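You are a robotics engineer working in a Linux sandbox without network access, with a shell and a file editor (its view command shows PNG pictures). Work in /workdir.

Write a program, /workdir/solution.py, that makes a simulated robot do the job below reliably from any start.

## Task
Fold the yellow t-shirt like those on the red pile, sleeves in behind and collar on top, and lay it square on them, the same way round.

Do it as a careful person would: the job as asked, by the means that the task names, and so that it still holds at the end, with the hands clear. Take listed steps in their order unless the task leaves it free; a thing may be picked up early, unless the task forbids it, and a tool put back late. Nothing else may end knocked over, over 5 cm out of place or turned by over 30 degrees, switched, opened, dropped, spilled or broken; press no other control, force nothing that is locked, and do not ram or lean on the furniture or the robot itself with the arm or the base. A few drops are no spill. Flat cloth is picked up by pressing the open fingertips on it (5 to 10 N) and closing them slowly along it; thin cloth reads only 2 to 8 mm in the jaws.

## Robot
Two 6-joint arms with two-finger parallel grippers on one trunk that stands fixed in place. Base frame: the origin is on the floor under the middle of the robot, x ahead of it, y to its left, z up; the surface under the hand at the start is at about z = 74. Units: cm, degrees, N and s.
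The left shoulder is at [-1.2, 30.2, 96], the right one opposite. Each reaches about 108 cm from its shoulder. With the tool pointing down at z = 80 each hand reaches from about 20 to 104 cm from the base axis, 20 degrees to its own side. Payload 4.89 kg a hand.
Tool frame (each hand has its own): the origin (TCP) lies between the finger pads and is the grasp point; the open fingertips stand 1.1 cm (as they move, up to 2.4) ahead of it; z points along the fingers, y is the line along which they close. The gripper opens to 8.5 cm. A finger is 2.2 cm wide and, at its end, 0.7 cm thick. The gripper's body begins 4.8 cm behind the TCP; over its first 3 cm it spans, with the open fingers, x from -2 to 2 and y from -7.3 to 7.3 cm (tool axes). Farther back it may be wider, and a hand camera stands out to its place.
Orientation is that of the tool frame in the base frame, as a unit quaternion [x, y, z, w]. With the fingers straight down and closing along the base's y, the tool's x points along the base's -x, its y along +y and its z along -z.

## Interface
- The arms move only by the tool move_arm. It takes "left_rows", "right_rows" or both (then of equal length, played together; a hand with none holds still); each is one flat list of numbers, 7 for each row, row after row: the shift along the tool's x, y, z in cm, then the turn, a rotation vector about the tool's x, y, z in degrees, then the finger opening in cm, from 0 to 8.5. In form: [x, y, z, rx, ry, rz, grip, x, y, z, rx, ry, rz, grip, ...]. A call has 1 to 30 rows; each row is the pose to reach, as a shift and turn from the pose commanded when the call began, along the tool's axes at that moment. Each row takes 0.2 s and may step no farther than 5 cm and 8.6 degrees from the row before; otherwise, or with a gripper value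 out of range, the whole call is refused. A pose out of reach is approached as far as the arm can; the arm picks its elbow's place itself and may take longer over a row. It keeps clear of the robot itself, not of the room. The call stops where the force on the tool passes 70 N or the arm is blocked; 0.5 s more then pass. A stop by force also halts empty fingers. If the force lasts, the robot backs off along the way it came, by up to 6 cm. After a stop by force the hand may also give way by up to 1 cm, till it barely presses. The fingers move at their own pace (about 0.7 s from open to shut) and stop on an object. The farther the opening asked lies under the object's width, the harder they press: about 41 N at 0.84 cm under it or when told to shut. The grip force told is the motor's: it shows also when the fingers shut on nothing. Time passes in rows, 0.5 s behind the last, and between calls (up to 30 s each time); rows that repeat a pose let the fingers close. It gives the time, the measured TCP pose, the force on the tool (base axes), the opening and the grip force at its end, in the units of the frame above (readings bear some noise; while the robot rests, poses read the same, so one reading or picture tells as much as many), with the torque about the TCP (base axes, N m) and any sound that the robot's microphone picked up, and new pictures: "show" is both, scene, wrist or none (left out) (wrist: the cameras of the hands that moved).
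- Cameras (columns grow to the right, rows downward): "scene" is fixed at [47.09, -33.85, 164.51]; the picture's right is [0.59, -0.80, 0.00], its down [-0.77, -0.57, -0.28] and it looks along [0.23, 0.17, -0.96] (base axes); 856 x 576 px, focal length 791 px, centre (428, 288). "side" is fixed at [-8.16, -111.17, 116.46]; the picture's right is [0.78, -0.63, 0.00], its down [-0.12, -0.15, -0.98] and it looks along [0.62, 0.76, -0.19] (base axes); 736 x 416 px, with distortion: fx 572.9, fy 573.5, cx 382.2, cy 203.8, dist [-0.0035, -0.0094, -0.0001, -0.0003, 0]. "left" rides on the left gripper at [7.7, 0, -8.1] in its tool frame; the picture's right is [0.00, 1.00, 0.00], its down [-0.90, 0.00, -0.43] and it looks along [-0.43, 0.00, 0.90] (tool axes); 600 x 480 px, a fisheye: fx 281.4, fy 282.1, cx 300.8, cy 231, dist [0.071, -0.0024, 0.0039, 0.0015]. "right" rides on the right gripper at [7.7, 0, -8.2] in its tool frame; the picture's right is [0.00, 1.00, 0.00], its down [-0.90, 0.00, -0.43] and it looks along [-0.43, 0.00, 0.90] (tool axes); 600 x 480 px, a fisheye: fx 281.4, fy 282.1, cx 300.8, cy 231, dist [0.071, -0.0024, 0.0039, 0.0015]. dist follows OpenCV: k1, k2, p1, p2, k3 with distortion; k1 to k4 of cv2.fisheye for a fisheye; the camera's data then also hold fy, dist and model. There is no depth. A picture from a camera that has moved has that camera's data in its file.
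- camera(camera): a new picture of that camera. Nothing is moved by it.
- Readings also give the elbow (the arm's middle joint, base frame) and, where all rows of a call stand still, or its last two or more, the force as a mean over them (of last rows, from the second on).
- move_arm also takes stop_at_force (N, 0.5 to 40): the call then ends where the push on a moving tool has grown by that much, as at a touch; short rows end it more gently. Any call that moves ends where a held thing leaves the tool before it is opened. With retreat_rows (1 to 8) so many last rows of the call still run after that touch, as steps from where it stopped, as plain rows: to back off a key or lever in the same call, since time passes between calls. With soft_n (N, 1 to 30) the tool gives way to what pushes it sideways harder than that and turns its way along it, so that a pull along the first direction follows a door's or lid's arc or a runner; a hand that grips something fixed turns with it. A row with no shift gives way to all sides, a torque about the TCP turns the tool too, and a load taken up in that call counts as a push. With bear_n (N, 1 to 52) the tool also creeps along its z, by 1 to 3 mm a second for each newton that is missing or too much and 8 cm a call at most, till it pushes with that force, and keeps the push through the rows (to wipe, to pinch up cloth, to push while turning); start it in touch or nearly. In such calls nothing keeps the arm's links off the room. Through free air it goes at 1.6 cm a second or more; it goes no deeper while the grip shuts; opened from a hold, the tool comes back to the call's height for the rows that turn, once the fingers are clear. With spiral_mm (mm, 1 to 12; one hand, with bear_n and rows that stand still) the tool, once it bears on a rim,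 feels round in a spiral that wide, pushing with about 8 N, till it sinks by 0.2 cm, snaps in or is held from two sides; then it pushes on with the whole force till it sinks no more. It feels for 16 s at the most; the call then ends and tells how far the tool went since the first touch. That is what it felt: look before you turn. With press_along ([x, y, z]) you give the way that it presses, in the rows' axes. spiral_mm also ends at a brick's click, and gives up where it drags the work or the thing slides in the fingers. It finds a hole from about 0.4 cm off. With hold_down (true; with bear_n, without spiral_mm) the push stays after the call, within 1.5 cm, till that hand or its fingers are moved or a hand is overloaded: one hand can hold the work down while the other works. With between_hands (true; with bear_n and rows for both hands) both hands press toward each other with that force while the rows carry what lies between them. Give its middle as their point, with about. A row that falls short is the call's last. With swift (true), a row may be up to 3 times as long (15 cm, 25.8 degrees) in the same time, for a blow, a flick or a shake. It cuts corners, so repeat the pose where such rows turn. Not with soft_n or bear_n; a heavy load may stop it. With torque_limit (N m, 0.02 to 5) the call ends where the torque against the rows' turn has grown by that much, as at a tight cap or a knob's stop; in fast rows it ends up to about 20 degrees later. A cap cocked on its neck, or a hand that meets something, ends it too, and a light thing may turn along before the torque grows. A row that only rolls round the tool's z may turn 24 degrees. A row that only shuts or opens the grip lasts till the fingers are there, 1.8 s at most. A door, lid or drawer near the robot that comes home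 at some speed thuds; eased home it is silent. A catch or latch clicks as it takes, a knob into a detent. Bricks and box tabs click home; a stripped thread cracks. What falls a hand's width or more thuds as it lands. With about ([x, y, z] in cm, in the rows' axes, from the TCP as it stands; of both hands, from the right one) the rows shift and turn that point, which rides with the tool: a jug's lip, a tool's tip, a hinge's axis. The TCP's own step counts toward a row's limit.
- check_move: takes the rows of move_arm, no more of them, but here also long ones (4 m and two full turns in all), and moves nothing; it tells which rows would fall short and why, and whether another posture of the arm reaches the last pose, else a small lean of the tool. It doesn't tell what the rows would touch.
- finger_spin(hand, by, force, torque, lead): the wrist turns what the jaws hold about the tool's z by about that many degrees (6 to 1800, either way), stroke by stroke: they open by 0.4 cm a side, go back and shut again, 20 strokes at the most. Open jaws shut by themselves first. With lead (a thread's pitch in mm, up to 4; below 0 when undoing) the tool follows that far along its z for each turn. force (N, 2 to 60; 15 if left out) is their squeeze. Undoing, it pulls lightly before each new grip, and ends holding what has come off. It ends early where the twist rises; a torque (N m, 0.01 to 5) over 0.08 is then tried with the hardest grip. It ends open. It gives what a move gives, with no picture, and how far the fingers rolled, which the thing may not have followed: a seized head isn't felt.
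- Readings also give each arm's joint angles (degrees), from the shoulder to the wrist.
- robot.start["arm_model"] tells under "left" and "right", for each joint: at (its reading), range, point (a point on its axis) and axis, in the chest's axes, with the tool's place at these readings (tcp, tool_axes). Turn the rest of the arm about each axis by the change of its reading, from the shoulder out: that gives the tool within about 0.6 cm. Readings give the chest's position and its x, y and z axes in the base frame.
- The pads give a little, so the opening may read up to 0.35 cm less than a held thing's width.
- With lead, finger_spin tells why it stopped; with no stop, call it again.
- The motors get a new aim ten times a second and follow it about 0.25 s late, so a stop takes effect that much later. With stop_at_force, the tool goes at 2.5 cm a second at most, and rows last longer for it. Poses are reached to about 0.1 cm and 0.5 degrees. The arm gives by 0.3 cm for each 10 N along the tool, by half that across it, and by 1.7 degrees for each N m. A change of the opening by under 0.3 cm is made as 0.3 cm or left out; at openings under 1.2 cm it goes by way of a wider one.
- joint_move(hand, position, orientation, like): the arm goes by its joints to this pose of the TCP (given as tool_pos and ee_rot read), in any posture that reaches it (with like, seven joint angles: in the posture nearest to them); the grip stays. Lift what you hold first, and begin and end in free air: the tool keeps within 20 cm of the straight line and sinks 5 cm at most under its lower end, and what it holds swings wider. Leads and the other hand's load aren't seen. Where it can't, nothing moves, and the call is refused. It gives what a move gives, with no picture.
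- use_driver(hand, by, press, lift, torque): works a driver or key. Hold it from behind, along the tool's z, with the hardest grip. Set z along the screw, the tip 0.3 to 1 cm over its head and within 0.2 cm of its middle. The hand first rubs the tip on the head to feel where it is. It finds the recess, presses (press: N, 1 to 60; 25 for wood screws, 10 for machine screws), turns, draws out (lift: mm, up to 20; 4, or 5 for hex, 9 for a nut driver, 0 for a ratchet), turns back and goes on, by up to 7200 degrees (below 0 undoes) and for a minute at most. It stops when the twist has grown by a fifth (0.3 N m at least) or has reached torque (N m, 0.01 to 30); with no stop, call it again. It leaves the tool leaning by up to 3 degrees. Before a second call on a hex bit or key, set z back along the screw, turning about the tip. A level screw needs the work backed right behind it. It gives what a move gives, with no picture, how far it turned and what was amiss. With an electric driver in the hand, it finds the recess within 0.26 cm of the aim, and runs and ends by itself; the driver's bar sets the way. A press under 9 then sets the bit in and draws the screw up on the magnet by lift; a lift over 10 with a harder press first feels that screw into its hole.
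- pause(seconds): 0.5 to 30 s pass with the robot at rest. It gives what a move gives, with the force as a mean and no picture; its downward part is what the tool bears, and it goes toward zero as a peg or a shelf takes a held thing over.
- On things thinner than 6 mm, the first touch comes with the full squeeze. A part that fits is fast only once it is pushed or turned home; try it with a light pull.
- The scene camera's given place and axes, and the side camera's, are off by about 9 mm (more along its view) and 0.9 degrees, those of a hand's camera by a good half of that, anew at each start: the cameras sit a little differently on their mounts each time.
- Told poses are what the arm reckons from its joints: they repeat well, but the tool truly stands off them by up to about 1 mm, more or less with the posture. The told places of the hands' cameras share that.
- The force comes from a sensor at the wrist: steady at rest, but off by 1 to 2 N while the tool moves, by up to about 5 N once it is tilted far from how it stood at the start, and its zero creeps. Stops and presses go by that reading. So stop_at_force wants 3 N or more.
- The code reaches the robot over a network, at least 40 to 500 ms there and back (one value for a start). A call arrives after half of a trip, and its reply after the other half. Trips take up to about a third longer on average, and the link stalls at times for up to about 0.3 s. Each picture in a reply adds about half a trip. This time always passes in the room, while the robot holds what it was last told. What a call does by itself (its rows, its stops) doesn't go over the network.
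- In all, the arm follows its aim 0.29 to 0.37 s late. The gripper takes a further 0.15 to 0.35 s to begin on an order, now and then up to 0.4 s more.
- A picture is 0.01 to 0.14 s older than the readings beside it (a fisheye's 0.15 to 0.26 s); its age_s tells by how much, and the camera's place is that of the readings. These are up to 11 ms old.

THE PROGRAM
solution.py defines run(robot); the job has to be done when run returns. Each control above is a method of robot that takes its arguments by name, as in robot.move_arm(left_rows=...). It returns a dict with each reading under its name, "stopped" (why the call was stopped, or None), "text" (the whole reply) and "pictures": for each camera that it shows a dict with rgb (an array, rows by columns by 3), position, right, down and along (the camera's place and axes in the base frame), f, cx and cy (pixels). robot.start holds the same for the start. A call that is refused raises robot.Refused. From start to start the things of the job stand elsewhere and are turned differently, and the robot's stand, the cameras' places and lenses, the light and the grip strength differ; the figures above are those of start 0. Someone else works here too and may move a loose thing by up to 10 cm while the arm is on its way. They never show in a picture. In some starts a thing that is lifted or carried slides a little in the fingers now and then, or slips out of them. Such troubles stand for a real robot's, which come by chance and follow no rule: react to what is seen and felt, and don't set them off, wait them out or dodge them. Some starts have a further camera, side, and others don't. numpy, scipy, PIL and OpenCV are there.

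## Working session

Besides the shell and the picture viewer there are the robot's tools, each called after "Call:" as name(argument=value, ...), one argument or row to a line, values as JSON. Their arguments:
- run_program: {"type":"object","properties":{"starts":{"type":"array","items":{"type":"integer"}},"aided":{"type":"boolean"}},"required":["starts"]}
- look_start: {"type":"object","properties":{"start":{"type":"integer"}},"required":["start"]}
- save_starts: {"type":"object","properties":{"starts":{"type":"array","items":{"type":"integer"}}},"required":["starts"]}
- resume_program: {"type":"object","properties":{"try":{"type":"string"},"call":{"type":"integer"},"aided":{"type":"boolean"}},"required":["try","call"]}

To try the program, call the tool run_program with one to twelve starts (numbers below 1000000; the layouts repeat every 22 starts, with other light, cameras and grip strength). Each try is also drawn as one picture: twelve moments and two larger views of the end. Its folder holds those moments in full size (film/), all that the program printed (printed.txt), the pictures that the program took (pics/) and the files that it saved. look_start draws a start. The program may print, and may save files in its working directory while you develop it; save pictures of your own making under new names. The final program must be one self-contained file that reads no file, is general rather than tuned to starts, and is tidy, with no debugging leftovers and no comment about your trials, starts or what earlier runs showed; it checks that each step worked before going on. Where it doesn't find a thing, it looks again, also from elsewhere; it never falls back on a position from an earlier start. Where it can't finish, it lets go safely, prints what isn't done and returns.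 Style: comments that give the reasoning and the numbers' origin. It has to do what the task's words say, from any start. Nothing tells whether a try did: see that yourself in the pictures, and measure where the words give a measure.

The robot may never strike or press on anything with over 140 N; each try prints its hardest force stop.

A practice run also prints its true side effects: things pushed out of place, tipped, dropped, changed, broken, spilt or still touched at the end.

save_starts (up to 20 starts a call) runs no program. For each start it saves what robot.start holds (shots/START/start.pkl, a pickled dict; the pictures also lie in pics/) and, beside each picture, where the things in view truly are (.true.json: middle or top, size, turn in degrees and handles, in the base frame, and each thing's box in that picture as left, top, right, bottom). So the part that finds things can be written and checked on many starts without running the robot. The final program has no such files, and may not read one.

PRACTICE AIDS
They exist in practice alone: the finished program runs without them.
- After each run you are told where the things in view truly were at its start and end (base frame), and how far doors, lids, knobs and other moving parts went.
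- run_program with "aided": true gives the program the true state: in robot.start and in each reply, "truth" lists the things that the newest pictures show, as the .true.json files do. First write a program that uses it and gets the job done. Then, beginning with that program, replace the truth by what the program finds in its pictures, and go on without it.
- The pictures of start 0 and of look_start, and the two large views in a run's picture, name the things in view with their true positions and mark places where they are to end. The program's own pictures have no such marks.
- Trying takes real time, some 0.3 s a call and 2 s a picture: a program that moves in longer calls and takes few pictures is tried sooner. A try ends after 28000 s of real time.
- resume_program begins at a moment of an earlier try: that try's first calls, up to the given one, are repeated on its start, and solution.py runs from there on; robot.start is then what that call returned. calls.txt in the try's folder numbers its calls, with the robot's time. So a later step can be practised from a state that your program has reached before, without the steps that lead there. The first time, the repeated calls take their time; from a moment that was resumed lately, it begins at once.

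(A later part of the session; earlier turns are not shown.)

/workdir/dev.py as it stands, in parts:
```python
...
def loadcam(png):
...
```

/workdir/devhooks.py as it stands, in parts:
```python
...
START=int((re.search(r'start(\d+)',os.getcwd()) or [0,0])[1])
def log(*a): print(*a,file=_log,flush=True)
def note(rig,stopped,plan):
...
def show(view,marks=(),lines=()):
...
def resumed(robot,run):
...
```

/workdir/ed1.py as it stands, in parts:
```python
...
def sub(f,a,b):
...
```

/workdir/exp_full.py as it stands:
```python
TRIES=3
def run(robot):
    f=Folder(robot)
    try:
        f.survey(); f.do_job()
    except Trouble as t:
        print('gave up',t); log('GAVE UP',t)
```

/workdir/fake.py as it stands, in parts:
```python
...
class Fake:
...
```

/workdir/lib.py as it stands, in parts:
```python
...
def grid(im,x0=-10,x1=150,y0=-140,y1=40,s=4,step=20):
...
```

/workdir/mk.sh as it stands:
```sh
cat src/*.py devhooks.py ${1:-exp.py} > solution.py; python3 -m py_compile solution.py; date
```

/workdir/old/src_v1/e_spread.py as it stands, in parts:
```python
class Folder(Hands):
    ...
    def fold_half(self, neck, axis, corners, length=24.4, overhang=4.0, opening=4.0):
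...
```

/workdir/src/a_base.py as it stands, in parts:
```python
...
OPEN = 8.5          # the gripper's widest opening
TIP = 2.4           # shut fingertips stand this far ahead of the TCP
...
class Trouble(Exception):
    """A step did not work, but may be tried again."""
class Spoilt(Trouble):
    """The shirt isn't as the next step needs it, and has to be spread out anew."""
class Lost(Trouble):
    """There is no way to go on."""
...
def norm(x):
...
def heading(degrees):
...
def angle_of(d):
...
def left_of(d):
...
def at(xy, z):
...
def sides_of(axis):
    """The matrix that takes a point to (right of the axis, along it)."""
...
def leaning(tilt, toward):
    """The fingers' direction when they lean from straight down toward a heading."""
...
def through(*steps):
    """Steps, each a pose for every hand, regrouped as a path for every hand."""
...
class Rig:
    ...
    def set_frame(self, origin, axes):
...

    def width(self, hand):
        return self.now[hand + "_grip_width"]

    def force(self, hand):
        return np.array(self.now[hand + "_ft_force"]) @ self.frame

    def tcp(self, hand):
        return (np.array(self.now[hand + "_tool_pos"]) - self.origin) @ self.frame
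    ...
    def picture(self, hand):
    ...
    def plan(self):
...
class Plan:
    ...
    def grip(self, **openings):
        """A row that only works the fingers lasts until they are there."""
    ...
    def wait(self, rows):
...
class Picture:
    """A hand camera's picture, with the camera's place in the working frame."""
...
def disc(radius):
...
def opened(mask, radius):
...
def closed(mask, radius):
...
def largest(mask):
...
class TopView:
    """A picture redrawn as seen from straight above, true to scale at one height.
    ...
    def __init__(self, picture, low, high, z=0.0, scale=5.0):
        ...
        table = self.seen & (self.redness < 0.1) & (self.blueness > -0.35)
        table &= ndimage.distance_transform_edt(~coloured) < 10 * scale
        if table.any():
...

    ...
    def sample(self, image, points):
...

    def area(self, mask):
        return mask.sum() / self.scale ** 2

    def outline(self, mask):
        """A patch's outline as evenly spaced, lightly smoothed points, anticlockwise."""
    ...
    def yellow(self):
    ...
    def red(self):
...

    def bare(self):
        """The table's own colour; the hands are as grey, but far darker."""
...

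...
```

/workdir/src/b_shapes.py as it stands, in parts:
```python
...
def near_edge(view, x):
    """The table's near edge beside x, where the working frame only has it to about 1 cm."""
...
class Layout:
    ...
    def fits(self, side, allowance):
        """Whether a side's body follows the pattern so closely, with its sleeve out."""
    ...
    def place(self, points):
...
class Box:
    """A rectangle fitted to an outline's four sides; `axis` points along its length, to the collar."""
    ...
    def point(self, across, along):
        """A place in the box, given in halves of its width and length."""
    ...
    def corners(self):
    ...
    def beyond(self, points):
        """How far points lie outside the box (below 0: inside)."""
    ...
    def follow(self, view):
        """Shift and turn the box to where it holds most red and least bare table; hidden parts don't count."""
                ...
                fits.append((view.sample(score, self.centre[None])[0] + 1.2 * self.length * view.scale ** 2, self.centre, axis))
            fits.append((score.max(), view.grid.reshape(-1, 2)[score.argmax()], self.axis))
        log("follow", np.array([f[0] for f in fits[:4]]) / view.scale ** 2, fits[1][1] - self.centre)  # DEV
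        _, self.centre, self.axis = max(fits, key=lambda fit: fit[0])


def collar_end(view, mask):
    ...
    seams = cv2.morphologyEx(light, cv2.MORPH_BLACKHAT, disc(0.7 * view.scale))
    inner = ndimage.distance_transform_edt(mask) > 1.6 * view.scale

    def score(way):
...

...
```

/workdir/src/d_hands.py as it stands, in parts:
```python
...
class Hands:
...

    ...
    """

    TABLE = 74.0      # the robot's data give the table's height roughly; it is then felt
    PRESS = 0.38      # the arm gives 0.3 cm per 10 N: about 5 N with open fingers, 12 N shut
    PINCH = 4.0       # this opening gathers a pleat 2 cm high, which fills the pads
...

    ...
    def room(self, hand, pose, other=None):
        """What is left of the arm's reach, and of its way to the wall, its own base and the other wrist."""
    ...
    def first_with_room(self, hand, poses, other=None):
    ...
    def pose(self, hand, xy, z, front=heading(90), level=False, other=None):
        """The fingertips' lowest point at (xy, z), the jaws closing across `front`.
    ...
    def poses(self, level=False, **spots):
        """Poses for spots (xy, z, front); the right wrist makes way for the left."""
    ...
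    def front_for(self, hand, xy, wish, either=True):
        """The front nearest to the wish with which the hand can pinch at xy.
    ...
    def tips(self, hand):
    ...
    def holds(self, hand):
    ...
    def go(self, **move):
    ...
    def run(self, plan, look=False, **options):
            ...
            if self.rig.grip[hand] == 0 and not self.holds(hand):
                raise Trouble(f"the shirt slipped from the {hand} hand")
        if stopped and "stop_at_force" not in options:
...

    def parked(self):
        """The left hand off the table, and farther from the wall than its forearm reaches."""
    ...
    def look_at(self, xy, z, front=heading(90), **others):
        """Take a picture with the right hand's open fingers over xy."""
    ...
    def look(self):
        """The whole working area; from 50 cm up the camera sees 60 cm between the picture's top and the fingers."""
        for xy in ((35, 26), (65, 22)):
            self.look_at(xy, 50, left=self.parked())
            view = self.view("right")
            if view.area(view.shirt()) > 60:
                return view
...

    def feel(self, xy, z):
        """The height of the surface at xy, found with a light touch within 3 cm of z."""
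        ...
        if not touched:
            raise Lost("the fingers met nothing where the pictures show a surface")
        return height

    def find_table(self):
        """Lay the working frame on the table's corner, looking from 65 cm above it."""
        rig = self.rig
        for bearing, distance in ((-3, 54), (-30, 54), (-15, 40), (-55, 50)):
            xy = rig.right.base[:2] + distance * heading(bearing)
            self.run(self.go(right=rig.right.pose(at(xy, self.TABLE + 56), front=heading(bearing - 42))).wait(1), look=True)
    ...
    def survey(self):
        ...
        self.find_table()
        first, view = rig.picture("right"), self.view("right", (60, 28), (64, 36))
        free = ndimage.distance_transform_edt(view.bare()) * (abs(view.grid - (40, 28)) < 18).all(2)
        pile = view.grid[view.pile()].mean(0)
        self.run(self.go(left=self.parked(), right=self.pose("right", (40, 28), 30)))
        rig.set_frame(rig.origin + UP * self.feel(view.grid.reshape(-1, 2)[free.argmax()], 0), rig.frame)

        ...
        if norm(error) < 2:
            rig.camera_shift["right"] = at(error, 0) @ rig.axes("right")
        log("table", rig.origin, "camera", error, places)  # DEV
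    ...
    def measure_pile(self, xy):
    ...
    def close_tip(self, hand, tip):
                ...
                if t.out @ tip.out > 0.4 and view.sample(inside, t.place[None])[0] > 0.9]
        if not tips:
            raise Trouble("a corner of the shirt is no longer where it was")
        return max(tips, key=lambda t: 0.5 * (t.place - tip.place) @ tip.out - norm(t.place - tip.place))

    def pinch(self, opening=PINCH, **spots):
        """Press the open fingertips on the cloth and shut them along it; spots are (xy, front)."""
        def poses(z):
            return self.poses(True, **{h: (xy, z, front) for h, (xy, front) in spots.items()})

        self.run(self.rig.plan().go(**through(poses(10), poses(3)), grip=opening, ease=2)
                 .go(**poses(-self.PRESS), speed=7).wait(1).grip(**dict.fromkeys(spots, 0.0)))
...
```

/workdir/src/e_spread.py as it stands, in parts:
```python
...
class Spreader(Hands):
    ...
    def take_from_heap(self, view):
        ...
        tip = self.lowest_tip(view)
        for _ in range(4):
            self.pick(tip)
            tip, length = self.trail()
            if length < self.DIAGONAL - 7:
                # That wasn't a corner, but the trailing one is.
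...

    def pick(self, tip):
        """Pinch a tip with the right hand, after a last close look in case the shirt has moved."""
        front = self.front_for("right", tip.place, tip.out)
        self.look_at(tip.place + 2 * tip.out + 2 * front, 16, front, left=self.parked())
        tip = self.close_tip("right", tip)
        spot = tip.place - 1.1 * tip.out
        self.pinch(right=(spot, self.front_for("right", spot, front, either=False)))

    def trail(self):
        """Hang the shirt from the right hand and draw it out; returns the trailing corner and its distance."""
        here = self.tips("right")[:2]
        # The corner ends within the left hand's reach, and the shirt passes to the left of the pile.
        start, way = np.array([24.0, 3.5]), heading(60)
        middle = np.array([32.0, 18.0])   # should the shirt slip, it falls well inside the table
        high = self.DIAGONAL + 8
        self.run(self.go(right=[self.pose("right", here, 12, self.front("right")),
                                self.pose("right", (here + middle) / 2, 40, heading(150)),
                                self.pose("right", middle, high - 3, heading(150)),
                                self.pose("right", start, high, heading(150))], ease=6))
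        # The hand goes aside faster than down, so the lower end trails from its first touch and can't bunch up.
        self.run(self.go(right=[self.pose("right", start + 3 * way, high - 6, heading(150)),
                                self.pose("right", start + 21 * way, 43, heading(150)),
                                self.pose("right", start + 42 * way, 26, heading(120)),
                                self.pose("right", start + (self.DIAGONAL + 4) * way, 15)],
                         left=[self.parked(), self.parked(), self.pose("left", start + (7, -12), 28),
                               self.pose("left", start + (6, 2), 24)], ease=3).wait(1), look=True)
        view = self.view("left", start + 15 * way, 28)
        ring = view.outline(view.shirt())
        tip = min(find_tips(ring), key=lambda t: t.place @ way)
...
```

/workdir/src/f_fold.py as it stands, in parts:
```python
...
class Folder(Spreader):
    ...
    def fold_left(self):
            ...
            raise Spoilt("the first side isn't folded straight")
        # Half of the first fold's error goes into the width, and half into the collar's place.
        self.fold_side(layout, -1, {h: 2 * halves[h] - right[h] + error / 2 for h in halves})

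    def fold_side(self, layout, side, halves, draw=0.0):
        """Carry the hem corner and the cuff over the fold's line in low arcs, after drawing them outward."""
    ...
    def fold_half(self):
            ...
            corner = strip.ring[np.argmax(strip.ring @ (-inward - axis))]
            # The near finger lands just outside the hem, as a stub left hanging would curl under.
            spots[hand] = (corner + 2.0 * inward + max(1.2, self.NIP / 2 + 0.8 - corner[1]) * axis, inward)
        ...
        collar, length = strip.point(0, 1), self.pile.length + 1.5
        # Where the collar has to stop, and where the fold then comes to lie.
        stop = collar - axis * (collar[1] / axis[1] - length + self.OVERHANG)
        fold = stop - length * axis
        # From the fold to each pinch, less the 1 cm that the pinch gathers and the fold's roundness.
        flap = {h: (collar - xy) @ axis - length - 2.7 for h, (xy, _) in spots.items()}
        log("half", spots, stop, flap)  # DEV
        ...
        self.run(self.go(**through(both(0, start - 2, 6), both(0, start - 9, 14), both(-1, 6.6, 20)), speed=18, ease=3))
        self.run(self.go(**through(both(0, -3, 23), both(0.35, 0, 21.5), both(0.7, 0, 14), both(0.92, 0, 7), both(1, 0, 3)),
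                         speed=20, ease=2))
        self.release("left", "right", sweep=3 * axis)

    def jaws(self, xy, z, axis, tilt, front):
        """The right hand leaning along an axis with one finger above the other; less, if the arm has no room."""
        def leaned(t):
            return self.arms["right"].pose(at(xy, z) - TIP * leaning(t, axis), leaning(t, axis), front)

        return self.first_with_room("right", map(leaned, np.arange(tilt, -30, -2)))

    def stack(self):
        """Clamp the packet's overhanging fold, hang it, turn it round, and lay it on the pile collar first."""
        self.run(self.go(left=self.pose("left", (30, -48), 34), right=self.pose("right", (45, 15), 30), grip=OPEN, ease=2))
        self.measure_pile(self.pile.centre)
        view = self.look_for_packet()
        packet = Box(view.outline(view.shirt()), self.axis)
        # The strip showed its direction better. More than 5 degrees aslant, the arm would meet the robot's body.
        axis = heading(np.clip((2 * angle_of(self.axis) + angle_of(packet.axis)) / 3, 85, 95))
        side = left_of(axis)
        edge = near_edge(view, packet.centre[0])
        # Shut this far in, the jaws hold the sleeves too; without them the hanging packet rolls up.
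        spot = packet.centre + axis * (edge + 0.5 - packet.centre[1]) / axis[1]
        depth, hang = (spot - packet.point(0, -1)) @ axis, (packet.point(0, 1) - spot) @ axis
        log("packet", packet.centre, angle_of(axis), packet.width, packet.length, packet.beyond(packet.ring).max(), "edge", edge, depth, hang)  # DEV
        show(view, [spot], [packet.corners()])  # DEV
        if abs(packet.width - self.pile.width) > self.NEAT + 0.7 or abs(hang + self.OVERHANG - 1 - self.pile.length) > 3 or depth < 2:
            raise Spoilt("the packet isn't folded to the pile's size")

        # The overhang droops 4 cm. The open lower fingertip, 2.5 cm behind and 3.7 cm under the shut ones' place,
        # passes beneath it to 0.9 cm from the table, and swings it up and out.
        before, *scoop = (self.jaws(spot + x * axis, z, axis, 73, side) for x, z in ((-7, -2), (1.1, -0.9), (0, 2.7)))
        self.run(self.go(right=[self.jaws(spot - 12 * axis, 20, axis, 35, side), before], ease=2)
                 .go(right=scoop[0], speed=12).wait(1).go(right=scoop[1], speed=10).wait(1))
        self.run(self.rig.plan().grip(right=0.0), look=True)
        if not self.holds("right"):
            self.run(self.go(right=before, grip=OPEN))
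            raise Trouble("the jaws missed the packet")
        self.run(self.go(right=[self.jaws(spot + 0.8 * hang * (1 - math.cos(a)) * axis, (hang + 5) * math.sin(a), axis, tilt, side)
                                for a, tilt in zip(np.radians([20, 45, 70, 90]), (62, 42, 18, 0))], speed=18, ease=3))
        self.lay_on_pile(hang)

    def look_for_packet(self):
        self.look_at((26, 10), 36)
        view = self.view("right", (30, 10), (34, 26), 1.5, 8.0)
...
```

View /workdir/v/a.png

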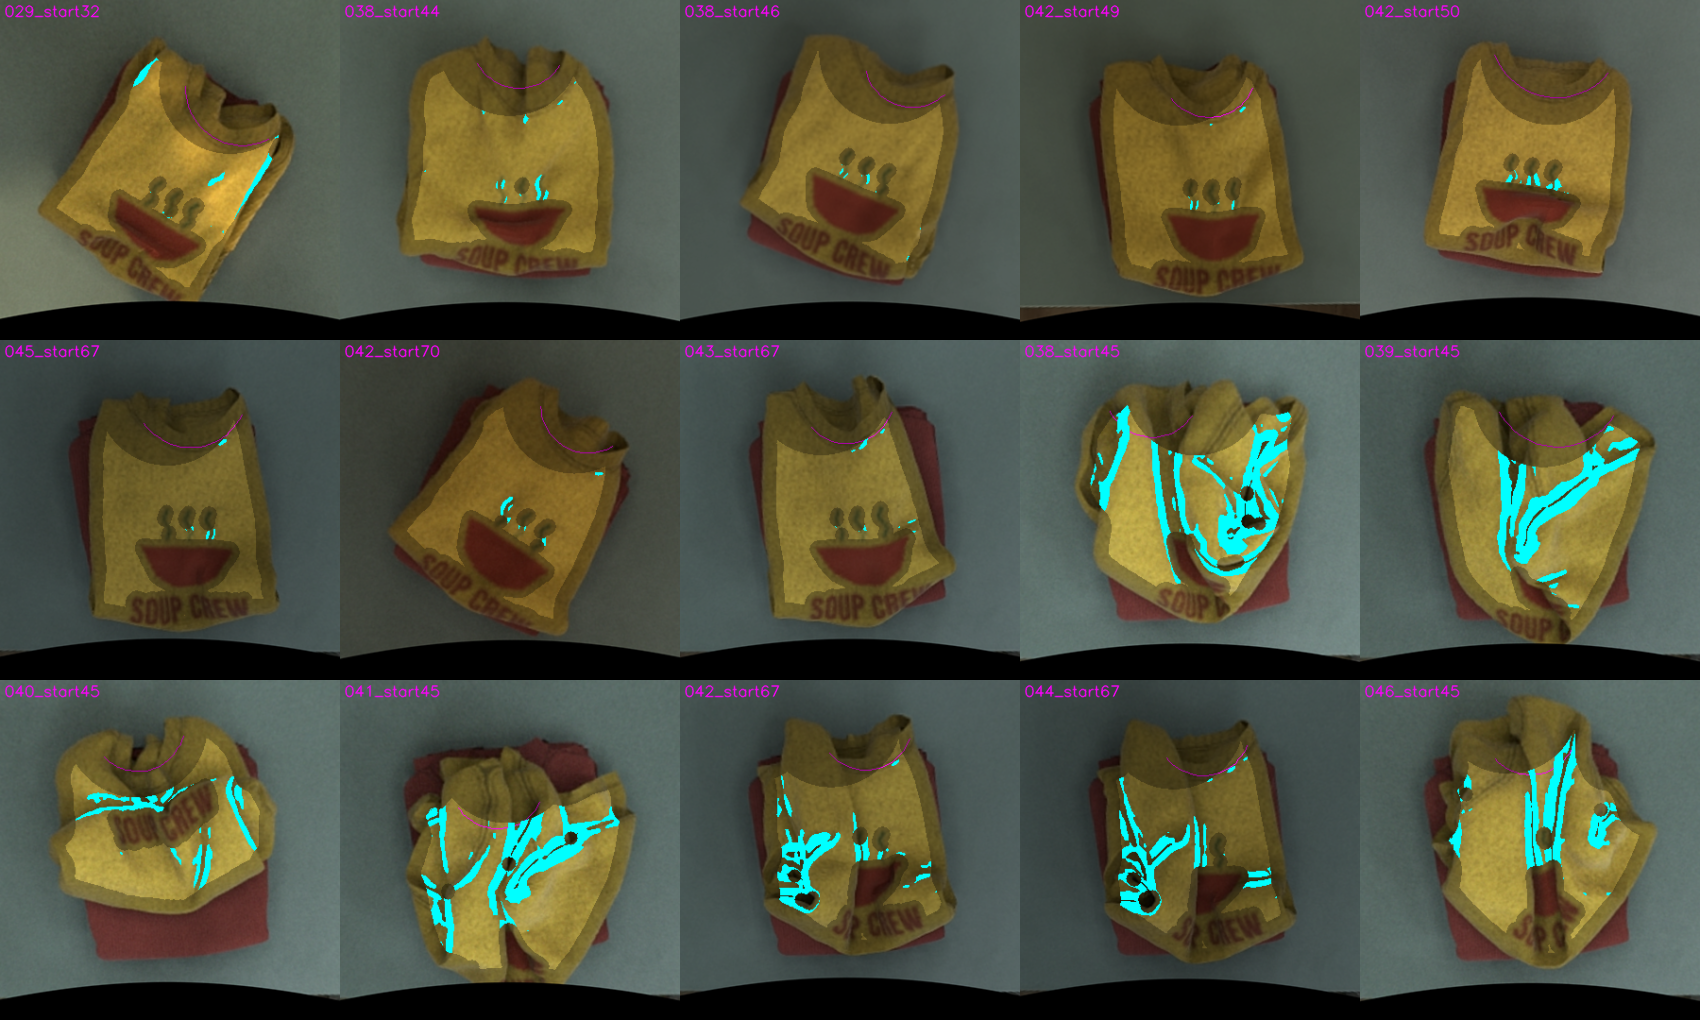

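```bash
cd /workdir && cat ed1.py; cp -r src old/src_046 && cat > e.py <<'E'
from ed1 import *
A,B,D,S,F='src/a_base.py','src/b_shapes.py','src/d_hands.py','src/e_spread.py','src/f_fold.py'
def rep(f,a,b):
    s=open(f).read(); assert s.count(a)==1,(f,a,s.count(a)); open(f,'w').write(s.replace(a,b))
def span(f,a,b,new):
    s=open(f).read(); assert s.count(a)==1,(f,a); i=s.index(a); j=s.index(b,i) if b else len(s); open(f,'w').write(s[:i]+new+s[j:])

# ---- base
rep(A,'''    def width(self, hand):''','''    def time(self):
        return self.now["time_s"]

    def width(self, hand):''')
rep(A,'''    def force(self, hand):
        return np.array(self.now[hand + "_ft_force"]) @ self.frame

''','')
rep(A,'''    def area(self, mask):''','''    def depth(self, mask):
        """How far each cell lies inside a patch."""
        return ndimage.distance_transform_edt(mask) / self.scale

    def peak(self, image):
        return self.grid.reshape(-1, 2)[np.argmax(image)]

    def area(self, mask):''')
rep(A,"table &= ndimage.distance_transform_edt(~coloured) < 10 * scale","table &= self.depth(~coloured) < 10")
rep(A,'''    def bare(self):''','''    def light(self):
        """The logarithm of brightness, in which seams and creases show alike in sun and shade."""
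        return np.log(self.rgb[..., :2].astype(np.float32).sum(2) + 4)

    def bare(self):''')
# ---- shapes
rep(B,"view.grid.reshape(-1, 2)[score.argmax()]","view.peak(score)")
rep(B,"inner = ndimage.distance_transform_edt(mask) > 1.6 * view.scale","inner = view.depth(mask) > 1.6")
rep(B,'''        log("follow", np.array([f[0] for f in fits[:4]]) / view.scale ** 2, fits[1][1] - self.centre)  # DEV
        _, self.centre, self.axis = max(fits, key=lambda fit: fit[0])
''','''        log("follow", np.array([fits[0][0], max(f[0] for f in fits[1:])]) / view.scale ** 2, max(fits[1:], key=lambda fit: fit[0])[1] - self.centre)  # DEV
        _, self.centre, self.axis = max(fits, key=lambda fit: fit[0])
''')
open(B,'a').write('''

def collar_offset(view, mask, box):
    """How far the collar lies beside a folded shirt's middle: its seam is an arc of 5 to 7 cm radius."""
    seams = cv2.morphologyEx(cv2.GaussianBlur(view.light(), (0, 0), 0.1 * view.scale), cv2.MORPH_BLACKHAT, disc(0.5 * view.scale))
    # Capped and rooted, a seam that is seen all along outscores one deep crease.
    seams = np.sqrt(ndimage.gaussian_filter(np.minimum(seams, 0.25) * (view.depth(mask) > 0.5), 0.2 * view.scale))
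    angles = np.radians(np.arange(-60, 61, 5))
    arc = np.c_[np.sin(angles), 1 - np.cos(angles)]
    xs, ys, radii = np.meshgrid(np.arange(-6, 6.1, 0.25), np.arange(-7.5, -3.9, 0.25), (5, 6, 7))
    arcs = np.stack([xs, ys], -1)[..., None, :] + radii[..., None, None] * arc
    return xs.ravel()[view.sample(seams, box.point(0, 1) + arcs @ sides_of(box.axis).T).mean(-1).argmax()]


def faults(view, pile, allowance):
    """What keeps the shirt on the pile from being neat, given the allowance in size and place."""
    # Closing by 1 cm takes in the print's letters, which reach the fold's edge.
    mask = ndimage.binary_fill_holes(closed(view.shirt(), view.scale))
    shirt = Box(view.outline(mask), pile.axis)
    edges = np.array([pile.beyond(shirt.point(*side)) for side in ((-1, 0), (1, 0), (0, -1), (0, 1))])
    whole = view.outline(largest(mask | opened(view.red(), 0.3 * view.scale)))
    tint = view.redness - np.median(view.redness[mask])
    # Away from the print, the rim and the collar, brightness changes by 30 % a cm only at a crease.
    plain = (view.depth(view.yellow() & (abs(tint) < 0.12)) > 0.7) & (view.depth(mask) > 1.5)
    plain &= np.linalg.norm(view.grid - shirt.point(0, 1), axis=2) > 7.5
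    creases = plain & (ndimage.gaussian_gradient_magnitude(view.light(), 0.25 * view.scale) * view.scale > 0.3)
    measures = {
        "its size": (max(abs(shirt.width - pile.width), abs(shirt.length - pile.length)), allowance),
        "its edges": (abs(edges).max(), allowance),
        # Corners reach farther than sides; the red is looked at too, in case the pile has moved.
        "its place": (max(pile.beyond(shirt.ring).max(), shirt.beyond(whole).max()), allowance + 0.5),
        "a part that sticks out": (shirt.beyond(shirt.ring).max(), 0.6 * allowance + 0.15),
        # The shoulders' slope alone takes 2.5 cm off the far corners.
        "its corners": (cKDTree(shirt.ring).query(shirt.corners())[0].max(), allowance + 1.3),
        "creases": (view.area(creases), 5 * allowance),
        # Of the print's 40 cm2, up to 15 go round the fold.
        "a hidden front": (40 - view.area(mask & (tint > 0.3)), 19),
        "its collar": (abs(collar_offset(view, mask, shirt)), allowance + 0.6),
    }
    show(view, [], [pile.corners(), shirt.corners()])  # DEV
    log("final", edges, shirt.width - pile.width, shirt.length - pile.length, angle_of(shirt.axis) - angle_of(pile.axis), collar_offset(view, mask, shirt))  # DEV
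    print("final", edges, round(shirt.width - pile.width, 1), round(shirt.length - pile.length, 1), {k: round(float(v[0]), 1) for k, v in measures.items()})  # DEV
    return [name for name, (value, limit) in measures.items() if value > limit]
''')
# ---- hands
rep(D,'''    PRESS = 0.38 ''','''    DEADLINE = 950.0  # s; a go without mishaps takes 210, so this leaves room for four
    PRESS = 0.38 ''')
rep(D,'raise Trouble(f"the shirt slipped from the {hand} hand")','raise Spoilt(f"the shirt slipped from the {hand} hand")')
rep(D,'''        for xy in ((35, 26), (65, 22)):
            self.look_at(xy, 50, left=self.parked())
            view = self.view("right")
''','''        if self.rig.time() > self.DEADLINE:
            raise Lost("too much time has gone")
        for xy in ((35, 26), (65, 22)):
            self.look_at(xy, 50, left=self.parked())
            self.follow_pile()
            view = self.view("right")
''')
rep(D,'''    def feel(self, xy, z):''','''    def follow_pile(self):
        """Whether the right hand's newest picture shows that the pile has been moved."""
        before = self.pile.centre
        self.pile.follow(TopView(self.rig.picture("right"), before - 28, before + 28, self.pile_top - 1, 4.0))
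        return self.pile.centre is not before

    def feel(self, xy, z):''')
rep(D,'raise Lost("the fingers met nothing','raise Trouble("the fingers met nothing')
rep(D,'''        rig = self.rig
        for bearing,''','''        rig = self.rig
        rig.set_frame(np.zeros(3), np.eye(3))
        for bearing,''')
rep(D,"free = ndimage.distance_transform_edt(view.bare()) *","free = view.depth(view.bare()) *")
rep(D,'first, view = rig.picture("right"), self.view("right", (60, 28), (64, 36))','view = self.view("right", (60, 28), (64, 36))')
rep(D,"self.feel(view.grid.reshape(-1, 2)[free.argmax()], 0)","self.feel(view.peak(free), 0)")
rep(D,'rig.camera_shift["right"] = at(error, 0)','rig.camera_shift["right"] += at(error, 0)')
rep(D,'''        if not tips:
            raise Trouble("a corner of the shirt is no longer where it was")
        return max(tips, key=lambda t: 0.5 * (t.place - tip.place) @ tip.out - norm(t.place - tip.place))''',
'''        if not tips:
            raise Trouble("a corner of the shirt is no longer where it was")
        return max(tips, key=lambda t: 0.5 * (t.place - tip.place) @ tip.out - norm(t.place - tip.place))''')
rep(D,"def pinch(self, opening=PINCH, **spots):","def pinch(self, opening=PINCH, floor=0.0, **spots):")
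rep(D,"**{h: (xy, z, front) for h, (xy, front) in spots.items()})\n\n        self.run(self.rig.plan().go(**through(poses(10)","**{h: (xy, floor + z, front) for h, (xy, front) in spots.items()})\n\n        self.run(self.rig.plan().go(**through(poses(10)")
# ---- spread
rep(S,'''        for _ in range(4):
            self.pick(tip)
''','''        for _ in range(4):
            if not (tip and self.pick(tip)):
                self.grab()
''')
rep(S,'''        if not tips:
            raise Trouble("the shirt shows no corner")''','''        if not tips:
            return None''')
span(S,"    def pick(self, tip):","    def trail(self):",'''    def pick(self, tip):
        """Pinch a tip with the right hand, after a last close look in case the shirt has moved; False on a miss."""
        front = self.front_for("right", tip.place, tip.out)
        self.look_at(tip.place + 2 * tip.out + 2 * front, 16, front, left=self.parked())
        try:
            tip = self.close_tip("right", tip)
            spot = tip.place - 1.1 * tip.out
            if self.pile.beyond(spot) > self.CLEAR:
                self.pinch(right=(spot, self.front_for("right", spot, front, either=False)))
        except Trouble as trouble:
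            print("taking the shirt elsewhere:", trouble)
        return self.holds("right")

    def grab(self):
        """Pinch the shirt where it is broadest, also on the pile, with the height found by touch."""
        def broadest(view):
            # Over the pile's edge, only one finger would bear on the cloth.
            free = (view.grid > (6, 1)).all(2) & (abs(self.pile.beyond(view.grid)) > 3)
            return view.peak(view.depth(view.shirt() & free))

        self.look_at(broadest(self.look()) + (0, 6), 34)
        xy = broadest(self.view("right", z=2.0))
        floor = self.feel(xy, 2 + self.pile_top * (self.pile.beyond(xy) < 0))
        self.pinch(floor=floor, right=(xy, self.front_for("right", xy, heading(90))))
        # Straight up, so that the shirt doesn't drag the pile along.
        self.run(self.go(right=self.pose("right", xy, 34, self.front("right")), ease=2))

''')
rep(S,'''        here = self.tips("right")[:2]
''','''        here, height = self.tips("right")[:2], max(12, self.tips("right")[2])
''')
rep(S,'self.pose("right", here, 12, self.front("right")),','self.pose("right", here, height, self.front("right")),')
# ---- fold
rep(F,'''        # Half of the first fold's error goes into the width, and half into the collar's place.
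        self.fold_side(layout, -1, {h: 2 * halves[h] - right[h] + error / 2 for h in halves})''',
'''        # Half of the first fold's error goes into the width, and half into the collar's place.
        # The outer sleeve draws its shoulder in when the packet hangs, so this side is left wider.
        extra = {"left": 0.5, "right": 1.1}
        self.fold_side(layout, -1, {h: 2 * halves[h] - right[h] + error / 2 + extra[h] for h in halves})''')
span(F,"            # The near finger lands just outside","        # Where the collar has to stop",'''            hem = (strip.ring[abs((strip.ring - corner) @ inward - 1.7) < 1.1] @ axis).min()
            # The near finger lands on the hem's very edge, as a stub left hanging would curl under.
            spots[hand] = (corner + 1.7 * inward + (hem - corner @ axis + self.PINCH / 2 + 0.1) * axis, inward)
        self.pinch(**spots)
        collar, length = strip.point(0, 1), self.pile.length + 1.3
''')
rep(F,"less the 1 cm that the pinch gathers and","less what the pinch gathers and")
rep(F,"- length - 2.7 for h","- length - 3.1 for h")
rep(F,'''both(0.92, 0, 7), both(1, 0, 3)),''','''both(0.92, 0, 7), both(1, 0, 2.8)),''')
rep(F,'''self.release("left", "right", sweep=3 * axis)''','''self.release("left", "right", sweep=4.5 * axis, left=2.0, right=2.0)''')
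span(F,"    def jaws(self",None,'''    def jaws(self, xy, z, axis, tilt, front):
        """The right hand leaning along an axis with one finger above the other; less, if the arm has no room."""
        def leaned(t):
            return self.arms["right"].pose(at(xy, z) - TIP * leaning(t, axis), leaning(t, axis), front)

        return self.first_with_room("right", map(leaned, np.arange(tilt, -30, -2)))

    def stack(self):
        """Clamp the packet's overhanging fold, hang it, turn it round, and lay it on the pile collar first."""
        self.run(self.go(left=self.pose("left", (30, -48), 34), right=self.pose("right", (45, 15), 30), grip=OPEN, ease=2))
        self.measure_pile(self.pile.centre)
        spot, axis, hang = self.find_clamp()
        side = left_of(axis)
        # The overhang droops 4 cm. The open lower fingertip, 2.5 cm behind and 3.7 cm under the shut ones' place,
        # passes beneath it to 0.9 cm from the table, and swings it up and out.
        before, *scoop = (self.jaws(spot + x * axis, z, axis, 73, side) for x, z in ((-7, -2), (1.1, -0.9), (0, 2.7)))
        self.run(self.go(right=[self.jaws(spot - 12 * axis, 20, axis, 35, side), before], ease=2)
                 .go(right=scoop[0], speed=12).wait(1).go(right=scoop[1], speed=10).wait(1))
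        self.run(self.rig.plan().grip(right=0.0), look=True)
        if not self.holds("right"):
            self.run(self.go(right=before, grip=OPEN))
            raise Trouble("the jaws missed the packet")
        # Lifted with a leaning hand, the packet's wings would fall forward into pleats. So the hand swings
        # past upright while the far half still lies flat. Ways and heights are shares of the hanging length.
        lift = ((0.06, 0.3, 45), (0.24, 0.5, 12), (0.55, 0.68, -25), (0.85, 0.88, -15), (0.95, 1.0, 0), (0.95, 1.3, 0))
        self.run(self.go(right=[self.jaws(spot + x * hang * axis, z * hang, axis, tilt, side) for x, z, tilt in lift],
                         speed=14, ease=2))
        self.lay_on_pile(hang)

    def find_clamp(self):
        """Where the fingertips go on the packet, its direction, and the length that will hang from them."""
        self.look_at((26, 10), 36)
        view = self.view("right", (30, 10), (34, 26), 1.5, 8.0)
        if view.area(view.shirt()) < 200:
            raise Spoilt("the packet is no longer at the table's edge")
        packet = Box(view.outline(view.shirt()), self.axis)
        # The strip showed its direction better. More than 5 degrees aslant, the arm would meet the robot's body.
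        axis = heading(np.clip((2 * angle_of(self.axis) + angle_of(packet.axis)) / 3, 85, 95))
        edge = near_edge(view, packet.centre[0])
        # Shut this far in, the jaws hold the sleeves too; from a shallow hold the hanging packet rolls up.
        spot = packet.centre + axis * (edge + 0.5 - packet.centre[1]) / axis[1]
        depth, hang = (spot - packet.point(0, -1)) @ axis, (packet.point(0, 1) - spot) @ axis
        log("packet", packet.centre, angle_of(axis), packet.width, packet.length, packet.beyond(packet.ring).max(), "edge", edge, depth, hang)  # DEV
        show(view, [spot], [packet.corners()])  # DEV
        if abs(packet.width - self.pile.width) > self.NEAT + 0.7 or abs(hang + self.OVERHANG - 1 - self.pile.length) > 3 or depth < 2:
            raise Spoilt("the packet isn't folded to the pile's size")
        return spot, axis, hang

    def lay_on_pile(self, hang):
        pile, top = self.pile, self.pile_top

        def above(run, z, tilt):
            """`run` is the way from the pile's collar end toward the robot."""
            return self.jaws(pile.point(0, 1) - pile.axis * run, top + z, pile.axis, tilt, -left_of(pile.axis))

        # The packet's lower end hangs 2.5 cm nearer the robot than the fingers.
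        hover = above(-2.6, hang + 4, 0)
        halfway = self.pose("right", (self.tips("right")[:2] + hover[:2]) / 2, top + hang + 5)
        self.run(self.go(right=[halfway, hover], ease=6).wait(2), look=True)
        if self.follow_pile():
            self.run(self.go(right=above(-2.6, hang + 4, 0), ease=6).wait(1))
        # The collar touches down before the hand leans, or the shoulders would curl under. A nearly taut arc
        # then leaves no crease. Leaning by over 50 degrees would bring the knuckles down on the pile.
        arc = ((-0.09, 0.97, 0), (0.15, 0.9, 15), (0.38, 0.78, 35), (0.62, 0.6, 48), (0.85, 0.36, 50))
        path = [above(run * hang, z * hang, tilt) for run, z, tilt in arc] + [above(hang + 1.5, 1.5, 50)]
        self.run(self.go(right=path, speed=14, ease=2))
        self.run(self.rig.plan().grip(right=3.0).go(right=[above(pile.length + 3.5, 4, 44), above(pile.length + 5.5, 12, 20)], speed=12))

    def inspect(self):
        """While there is time for two more goes, 0.3 cm of the allowance is kept for errors of measurement."""
        self.look_at(self.pile.centre + (0, 6), self.pile_top + 26)
        view = self.view("right", self.pile.centre, 24, self.pile_top + 1.2, 10.0)
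        if view.area(view.shirt()) < 100:
            raise Spoilt("the shirt isn't on the pile")
        found = faults(view, self.pile, self.NEAT - 0.3 * (self.rig.time() < self.DEADLINE / 2))
        if found:
            too_late = self.rig.time() > self.DEADLINE - 200
            raise (Lost if too_late else Spoilt)("the shirt is on the pile, but not neat, for " + " and ".join(found))

    def do_job(self):
        """Each step first looks whether the one before it worked; after a mishap it is tried again."""
        steps = [self.survey, self.fold_right, self.fold_left, self.fold_half, self.stack, self.inspect]
        done = 0
        for attempt in range(20):
            try:
                if attempt and done:
                    self.let_go()
                for step in steps[done:]:
                    step()
                    done += 1
                return
            except Lost:
                raise
            except Exception as trouble:   # also a refused move, or an outline that no shape can be fitted to
                print("trying again:", trouble)
                log("TROUBLE", trouble, "" if isinstance(trouble, Trouble) else __import__("traceback").format_exc())  # DEV
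                if isinstance(trouble, Spoilt) or any(map(self.holds, self.arms)):
                    done = min(done, 1)
        raise Lost("too many steps went wrong")


def run(robot):
    folder = Folder(robot)
    try:
        folder.do_job()
        print("The yellow shirt lies folded on the pile.")
    except Lost as reason:
        print("Not done: the yellow shirt doesn't lie neatly folded on the pile, as", reason)
        if any(map(folder.holds, folder.arms)):
            try:
                folder.let_go()
            except (Trouble, robot.Refused) as trouble:
                print("Letting go of the shirt failed too:", trouble)
''')
rep('devhooks.py',"def log(*a)","Rig.force=lambda self,hand: np.array(self.now[hand + '_ft_force']) @ self.frame\ndef log(*a)")
E
python3 e.py && : > exp_full.py && sh mk.sh exp_full.py && cat t8.py fake.py
```

```text
import re
def sub(f,a,b):
    s=open(f).read(); assert s.count(a)==1,(f,a,s.count(a)); open(f,'w').write(s.replace(a,b))
def between(f,a,b,new):
    s=open(f).read(); i=s.index(a); j=s.index(b,i) if b else len(s); open(f,'w').write(s[:i]+new+s[j:])
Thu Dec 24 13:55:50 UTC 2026
from fake import *
import time
TRIES=1
r=Fake(12); f=Folder(r); r.rig=f.rig
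z=np.load('runs/007_start12/frame.npz'); f.rig.set_frame(z['o'],z['f'])
v=runview('009_start12',None,scale=5)
f.view=lambda *a,**k:v
m=v.pile(); f.pile=Box(v.outline(m),heading(90)); print(f.pile.centre,f.pile.width,f.pile.length)
f.look(); L=Layout(v)
print('pinch'); f.pinch(right=(np.array([22,11.]),heading(200)))
print('trail'); tip,l=f.trail(); f.pinch(left=(np.array([28,10.]),heading(70)))
print('third'); f.third_corner(54.5); f.pinch(right=(np.array([37,15.]),heading(10)))
print('lay'); t=time.process_time(); f.lay_out(); print(time.process_time()-t)
f.look()
print('side'); t=time.process_time(); f.fold_side(L,1,f.half_widths()); print(time.process_time()-t); f.look(); f.fold_side(L,-1,f.half_widths())
print('letgo'); f.pinch(left=(np.array([28,10.]),heading(70))); f.let_go()
fs=[x for x in sorted(glob.glob(f'runs/011_start12/pics/*_right.json')) if json.load(open(x))['position'][2]>125]
v=runview('011_start12',os.path.basename(fs[-2])[:-5],scale=5); f.pile.width=20.5; f.pile.length=23.5
print('half'); f.fold_half()
fs=[x for x in sorted(glob.glob(f'runs/014_start12/pics/*_right.json')) if json.load(open(x))['position'][2]>125]
v=runview('014_start12',os.path.basename(fs[-1])[:-5],scale=5); f.measure_pile=lambda xy:None
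print('stack'); f.stack()
"""kinematic dry run: replays rows, no pictures"""
from dev import *
class Fake:
    Refused=RuntimeError
    def __init__(s,i=0):
        s.start=shot(i); s.now={k:v for k,v in s.start.items()}; s.t=0; s.rig=None
    def move_arm(s,**a):
        now=dict(s.now); n=0
        for h in('left','right'):
            if h+'_rows' in a:
                rows=np.array(a[h+'_rows']).reshape(-1,7); n=len(rows); assert n<=30
                p=np.array(now[h+'_tool_pos']); R=Rotation.from_quat(now[h+'_ee_rot'])
                P=p+R.apply(rows[:,:3]); Q=R*Rotation.from_rotvec(rows[:,3:6],degrees=True)
                if s.rig:
                    rg=s.rig; sp=min(rg.arms[h].spare((x-rg.origin)@rg.frame,q.as_matrix()[:,2]@rg.frame) for x,q in zip(P,Q))
                    if sp<0.5: print('   !! reach',h,round(sp,1))
                now[h+'_tool_pos']=list(P[-1]); now[h+'_ee_rot']=list(Q[-1].as_quat()); now[h+'_grip_width']=max(rows[-1,6],0.3)
        s.t+=n*0.2+0.7; now['time_s']=s.t; now['stopped']=None; s.now=now; return now
```

```bash
cd /workdir && python3 - <<'E'
from ed1 import *
S='src/e_spread.py'
sub(S,'self.pose("right", xy, 34, self.front("right")), ease=2))','self.pose("right", xy, 40, self.front("right")), ease=2))')
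E
cat > exp.py <<'E'
_run=run
def run(robot):
    f=resumed(robot,'042_start67'); self=f
    hang=16.8; axis=heading(86.6); side=left_of(axis); spot=np.array([33.4,1.1])
    self.run(self.go(right=[self.jaws(spot + 0.8 * hang * (1 - math.cos(a)) * axis, (hang + 5) * math.sin(a), axis, tilt, side)
                            for a, tilt in zip(np.radians([20, 45, 70, 90]), (62, 42, 18, 0))], speed=18, ease=3))
    self.lay_on_pile(hang)
    f.survey=f.inspect
    def once():
        f.survey=lambda:None
        try: f.inspect()
        except Spoilt as t: print('verdict',t); log('verdict',t)
        f.let_go()
    f.survey=once
    f.DEADLINE=620
    f.do_job()
E
sh mk.sh
cat > t15.py <<'E'
from fake import *
import time
r=Fake(1); f=Folder(r); r.rig=f.rig
z=pickle.load(open('runs/042_start67/state.pkl','rb')); f.rig.set_frame(z['o'],z['f']); f.pile_top=z['top']
f.pile=Box.__new__(Box); f.pile.__dict__.update(z['pile'])
def pic(run,n): f.rig.picture=lambda h: Picture(loadcam(f'runs/{run}/pics/{n:03d}_right.png'),z['o'],z['f'])
R='042_start67'
pic(R,45); t=time.process_time(); f.fold_right(); print('cpu',time.process_time()-t)
pic(R,51); f.fold_left()
pic(R,56); f.fold_half()
pic(R,66); f.measure_pile=lambda xy:None; f.stack()
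pic(R,76); t=time.process_time()
try: f.inspect()
except Spoilt as e: print(e)
print('cpu',time.process_time()-t)
print(f.lowest_tip(f.look())); f.feel=lambda xy,z:print('feel',xy,z) or 5.; f.grab()
pic('045_start67',82); f.inspect()
E
python3 t15.py 2>&1 | cut -c1-220
```

```text
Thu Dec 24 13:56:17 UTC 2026
   3.1 [ 36.   -26.    26.    -0.    -0.    -1.    -2.31] [ 35.    26.    50.     0.     0.    -1.   -34.16]
follow [461.4  450.62] [ 0.5  -0.75]
layout [27.07  2.15] 88.81202297494423 0.767480040402743 {-1: np.float64(1.7503740335560751), 1: np.float64(2.155548750674369)} {-1: np.float64(25.629429665420783), 1: np.float64(25.417116532310075)} False 1612.32
   7.6 [42.35  5.73 -0.38 -0.   -0.   -1.    1.47] [ 51.78  35.24  -0.38   0.     0.    -1.   -18.81]
fold {'left': (array([41.91,  3.54]), array([0.02, 1.  ])), 'right': (array([51.78, 35.24]), array([0.02, 1.  ]))} {'left': np.float64(5.85721265760681), 'right': np.float64(13.774329189916891)} {'left': 0.0, 'right': np
   12.1 [38.19  3.62  1.3  -0.   -0.   -1.   -1.23] [ 32.25  36.14   1.3    0.     0.    -1.   -32.83]
   14.2 [32.79  3.73  9.3  -0.   -0.   -1.   -4.85] [ 26.85  36.25   9.3    0.     0.    -1.   -36.05]
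cpu 0.26207815600000006
   17.3 [ 36.   -26.    26.    -0.    -0.    -1.    -2.31] [ 35.    26.    50.     0.     0.    -1.   -34.16]
follow [464.65 449.75] [ 0.5 -0.5]
layout [34.13  1.31] 88.72816148473932 {-1: np.float64(0.4581405464541069)} {-1: np.float64(25.528334461913644)} {'left': np.float64(9.809917403794486), 'right': np.float64(10.05042265636887)} {'left': np.float64(9.24278
   21.8 [ 19.18   3.22  -0.38  -0.    -0.    -1.   -14.09] [ 10.83  37.84  -0.04   0.01   0.31  -0.95 -45.89]
fold {'left': (array([19.18,  3.22]), array([0.02, 1.  ])), 'right': (array([10.83, 37.84]), array([0.02, 1.  ]))} {'left': np.float64(5.31009542664486), 'right': np.float64(12.863881091816594)} {'left': 0.0, 'right': np
   25.1 [29.79  2.98  1.3  -0.   -0.   -1.   -7.  ] [ 36.52  35.84   1.3    0.    -0.    -1.   -30.24]
   27.2 [35.19  2.87  9.3  -0.   -0.   -1.   -3.34] [ 41.92  35.72   9.3    0.    -0.    -1.   -26.49]
   30.3 [ 36.   -26.    26.    -0.    -0.    -1.    -2.32] [ 35.    26.    50.     0.    -0.    -1.   -34.16]
follow [463.77 449.5 ] [ 0.5  -0.75]
strip [33.97 24.78] 88.04981725447531 18.835951006214252 47.187870420705494 0.8121702311410459 -1.857110213160328
   35.0 [ 27.81   2.67  -0.38  -0.    -0.    -1.   -99.04] [41.62  3.67 -0.21 -0.16  0.01 -0.99 48.72]
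half {'left': (array([27.81,  2.67]), array([ 1.  , -0.03])), 'right': (array([41.62,  3.67]), array([-1.  ,  0.03]))} [33.7  16.98] {'left': np.float64(18.510603372558343), 'right': np.float64(17.04729906816695)}
   38.1 [  27.07  -19.02   20.     -0.     -0.     -1.   -102.19] [ 40.89 -18.02  20.17  -0.16   0.02  -0.99  23.9 ]
   41.6 [ 28.11  11.39   2.92   0.     0.1   -0.99 -98.4 ] [41.82  9.46  2.97 -0.12  0.09 -0.99 51.21]
   43.5 [ 28.29  16.79  11.31   0.01   0.36  -0.93 -98.02] [42.   14.85 11.03 -0.05  0.01 -1.   55.08]
   47.6 [ 30.   -48.    34.     0.    -0.    -1.   -14.28] [ 45.    15.    30.     0.    -0.    -1.   -31.89]
   49.7 [ 30.   -48.    34.     0.    -0.    -1.   -14.28] [ 26.    10.    36.     0.    -0.    -1.   -49.11]
packet [33.97  6.67] 86.67522392207623 18.834978436132413 21.33088681746333 0.8549322851741756 edge -0.09999999999999742 4.3693221388062256 16.937014266739986
   56.2 [ 30.   -48.    34.     0.    -0.    -1.   -14.28] [33.61  0.4   2.7   0.06  0.95 -0.29 28.56]
   57.1 [ 30.   -48.    34.     0.    -0.    -1.   -14.28] [33.61  0.4   2.7   0.06  0.95 -0.29 28.56]
   62.2 [ 30.   -48.    34.     0.    -0.    -1.   -14.28] [34.54 16.46 22.02  0.    0.   -1.   47.14]
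   68.9 [ 30.   -48.    34.     0.    -0.    -1.   -14.28] [ 76.47  31.57  24.74  -0.    -0.    -1.   -76.58]
follow [453.84 446.19] [-0.5 -1. ]
   72.6 [ 30.   -48.    34.     0.    -0.    -1.   -14.28] [ 79.19  10.71   5.3   -0.02   0.17  -0.98 -64.38]
   75.1 [ 30.   -48.    34.     0.    -0.    -1.   -14.28] [ 80.49   0.74  15.8    0.03  -0.21  -0.98 -64.62]
   78.6 [ 30.   -48.    34.     0.    -0.    -1.   -14.28] [78.29 23.59 29.8  -0.   -0.   -1.    9.35]
final [-1.54 -0.72 -0.35  2.12] -2.246546301818995 1.8024864942345928 2.6094929560789666 3.5
final [-1.54 -0.72 -0.35  2.12] -2.2 1.8 {'its size': 2.2, 'its edges': 2.1, 'its place': 2.3, 'a part that sticks out': 1.3, 'its corners': 4.1, 'creases': 29.9, 'a hidden front': 22.6, 'its collar': 3.5}
the shirt is on the pile, but not neat, for its size and its corners and creases and a hidden front and its collar
cpu 0.16156845600000014
   81.9 [ 36.   -26.    26.     0.    -0.    -1.    -2.31] [ 35.    26.    50.    -0.    -0.    -1.   -34.16]
follow [52.4  27.94] [ 0.  -0.5]
   84.8 [ 36.   -26.    26.     0.    -0.    -1.    -2.31] [70.79 22.1  34.08 -0.   -0.   -1.   -0.07]
   86.7 [ 36.   -26.    26.     0.    -0.    -1.    -2.31] [86.79 22.1  34.08 -0.   -0.   -1.   20.62]
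None
   90.4 [ 36.   -26.    26.     0.    -0.    -1.    -2.31] [ 35.    26.    50.    -0.    -0.    -1.   -34.16]
follow [52.4  27.94] [ 0.  -0.5]
   93.7 [ 36.   -26.    26.     0.    -0.    -1.    -2.31] [78.4  22.8  34.   -0.   -0.   -1.    9.65]
feel [78.4 16.8] 5.800038410524474
   97.0 [ 36.   -26.    26.     0.    -0.    -1.    -2.31] [78.4  16.8   4.62 -0.   -0.   -1.   11.18]
   99.7 [ 36.   -26.    26.     0.    -0.    -1.    -2.31] [78.4  16.8  40.   -0.   -0.   -1.   11.18]
   101.4 [ 36.   -26.    26.     0.    -0.    -1.    -2.31] [78.29 23.59 29.8  -0.   -0.   -1.    9.35]
final [-1.65 -0.18  1.44 -0.02] -1.8104524496281869 1.444783382890808 -2.8520879641236405 2.5
final [-1.65 -0.18  1.44 -0.02] -1.8 1.4 {'its size': 1.8, 'its edges': 1.7, 'its place': 2.0, 'a part that sticks out': 0.7, 'its corners': 2.3, 'creases': 0.9, 'a hidden front': 5.7, 'its collar': 2.5}
```

Call:
resume_program(
  try="042_start67",
  call=46,
)

```text
start 67: the program crashed; ended at 627 s after 102 calls; force stops 0; side effects: none; picture: runs/047_start67/film.png
truly, at the start (base frame, cm): yellow t-shirt middle [67.7, -35.4, 76.6], its own corners (two of the hem, then the upper outer ends) [[62.4, -32.6, 74.6], [67.7, -31.7, 74.2], [65.7, -38.3, 74.1], [78.8, -26.0, 74.7]], the middle of its top edge [73.2, -36.1, 74.2], 20% lying open; folded red t-shirt middle [38.8, -66.1, 77.1], turned -128.0 degrees; folded red t-shirt middle [39.7, -67.2, 75.0], turned -130.0 degrees
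truly, at the end (base frame, cm): yellow t-shirt middle [83.8, -38.4, 74.5], its own corners (two of the hem, then the upper outer ends) [[77.2, -9.7, 74.6], [60.3, -30.4, 74.2], [72.3, -63.2, 74.8], [108.3, -28.4, 75.9]], the middle of its top edge [97.7, -52.9, 74.2], 88% lying open; table caddy leaflet middle [104.6, -73.4, 87.3], turned -135.0 degrees
final [-1.6 -1.2  0.2  2. ] -2.7 2.3 {'its size': 2.7, 'its edges': 2.0, 'its place': 2.1, 'a part that sticks out': 1.3, 'its corners': 3.6, 'creases': 31.0, 'a hidden front': 23.1, 'its collar': 3.0}
verdict the shirt is on the pile, but not neat, for its size and its corners and creases and a hidden front and its collar
trying again: no two corners of the shirt were found
trying again: no two corners of the shirt were found
Traceback (most recent call last):
  File "solution.py", line 1372, in run
    f.do_job()
    ~~~~~~~~^^
  File "solution.py", line 1296, in do_job
    step()
    ~~~~^^
  File "solution.py", line 1118, in fold_right
    layout = self.spread()
  File "solution.py", line 941, in spread
    view = self.look()
  File "solution.py", line 787, in look
    raise Lost("too much time has gone")
<run_path>.Lost: too much time has gone
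```

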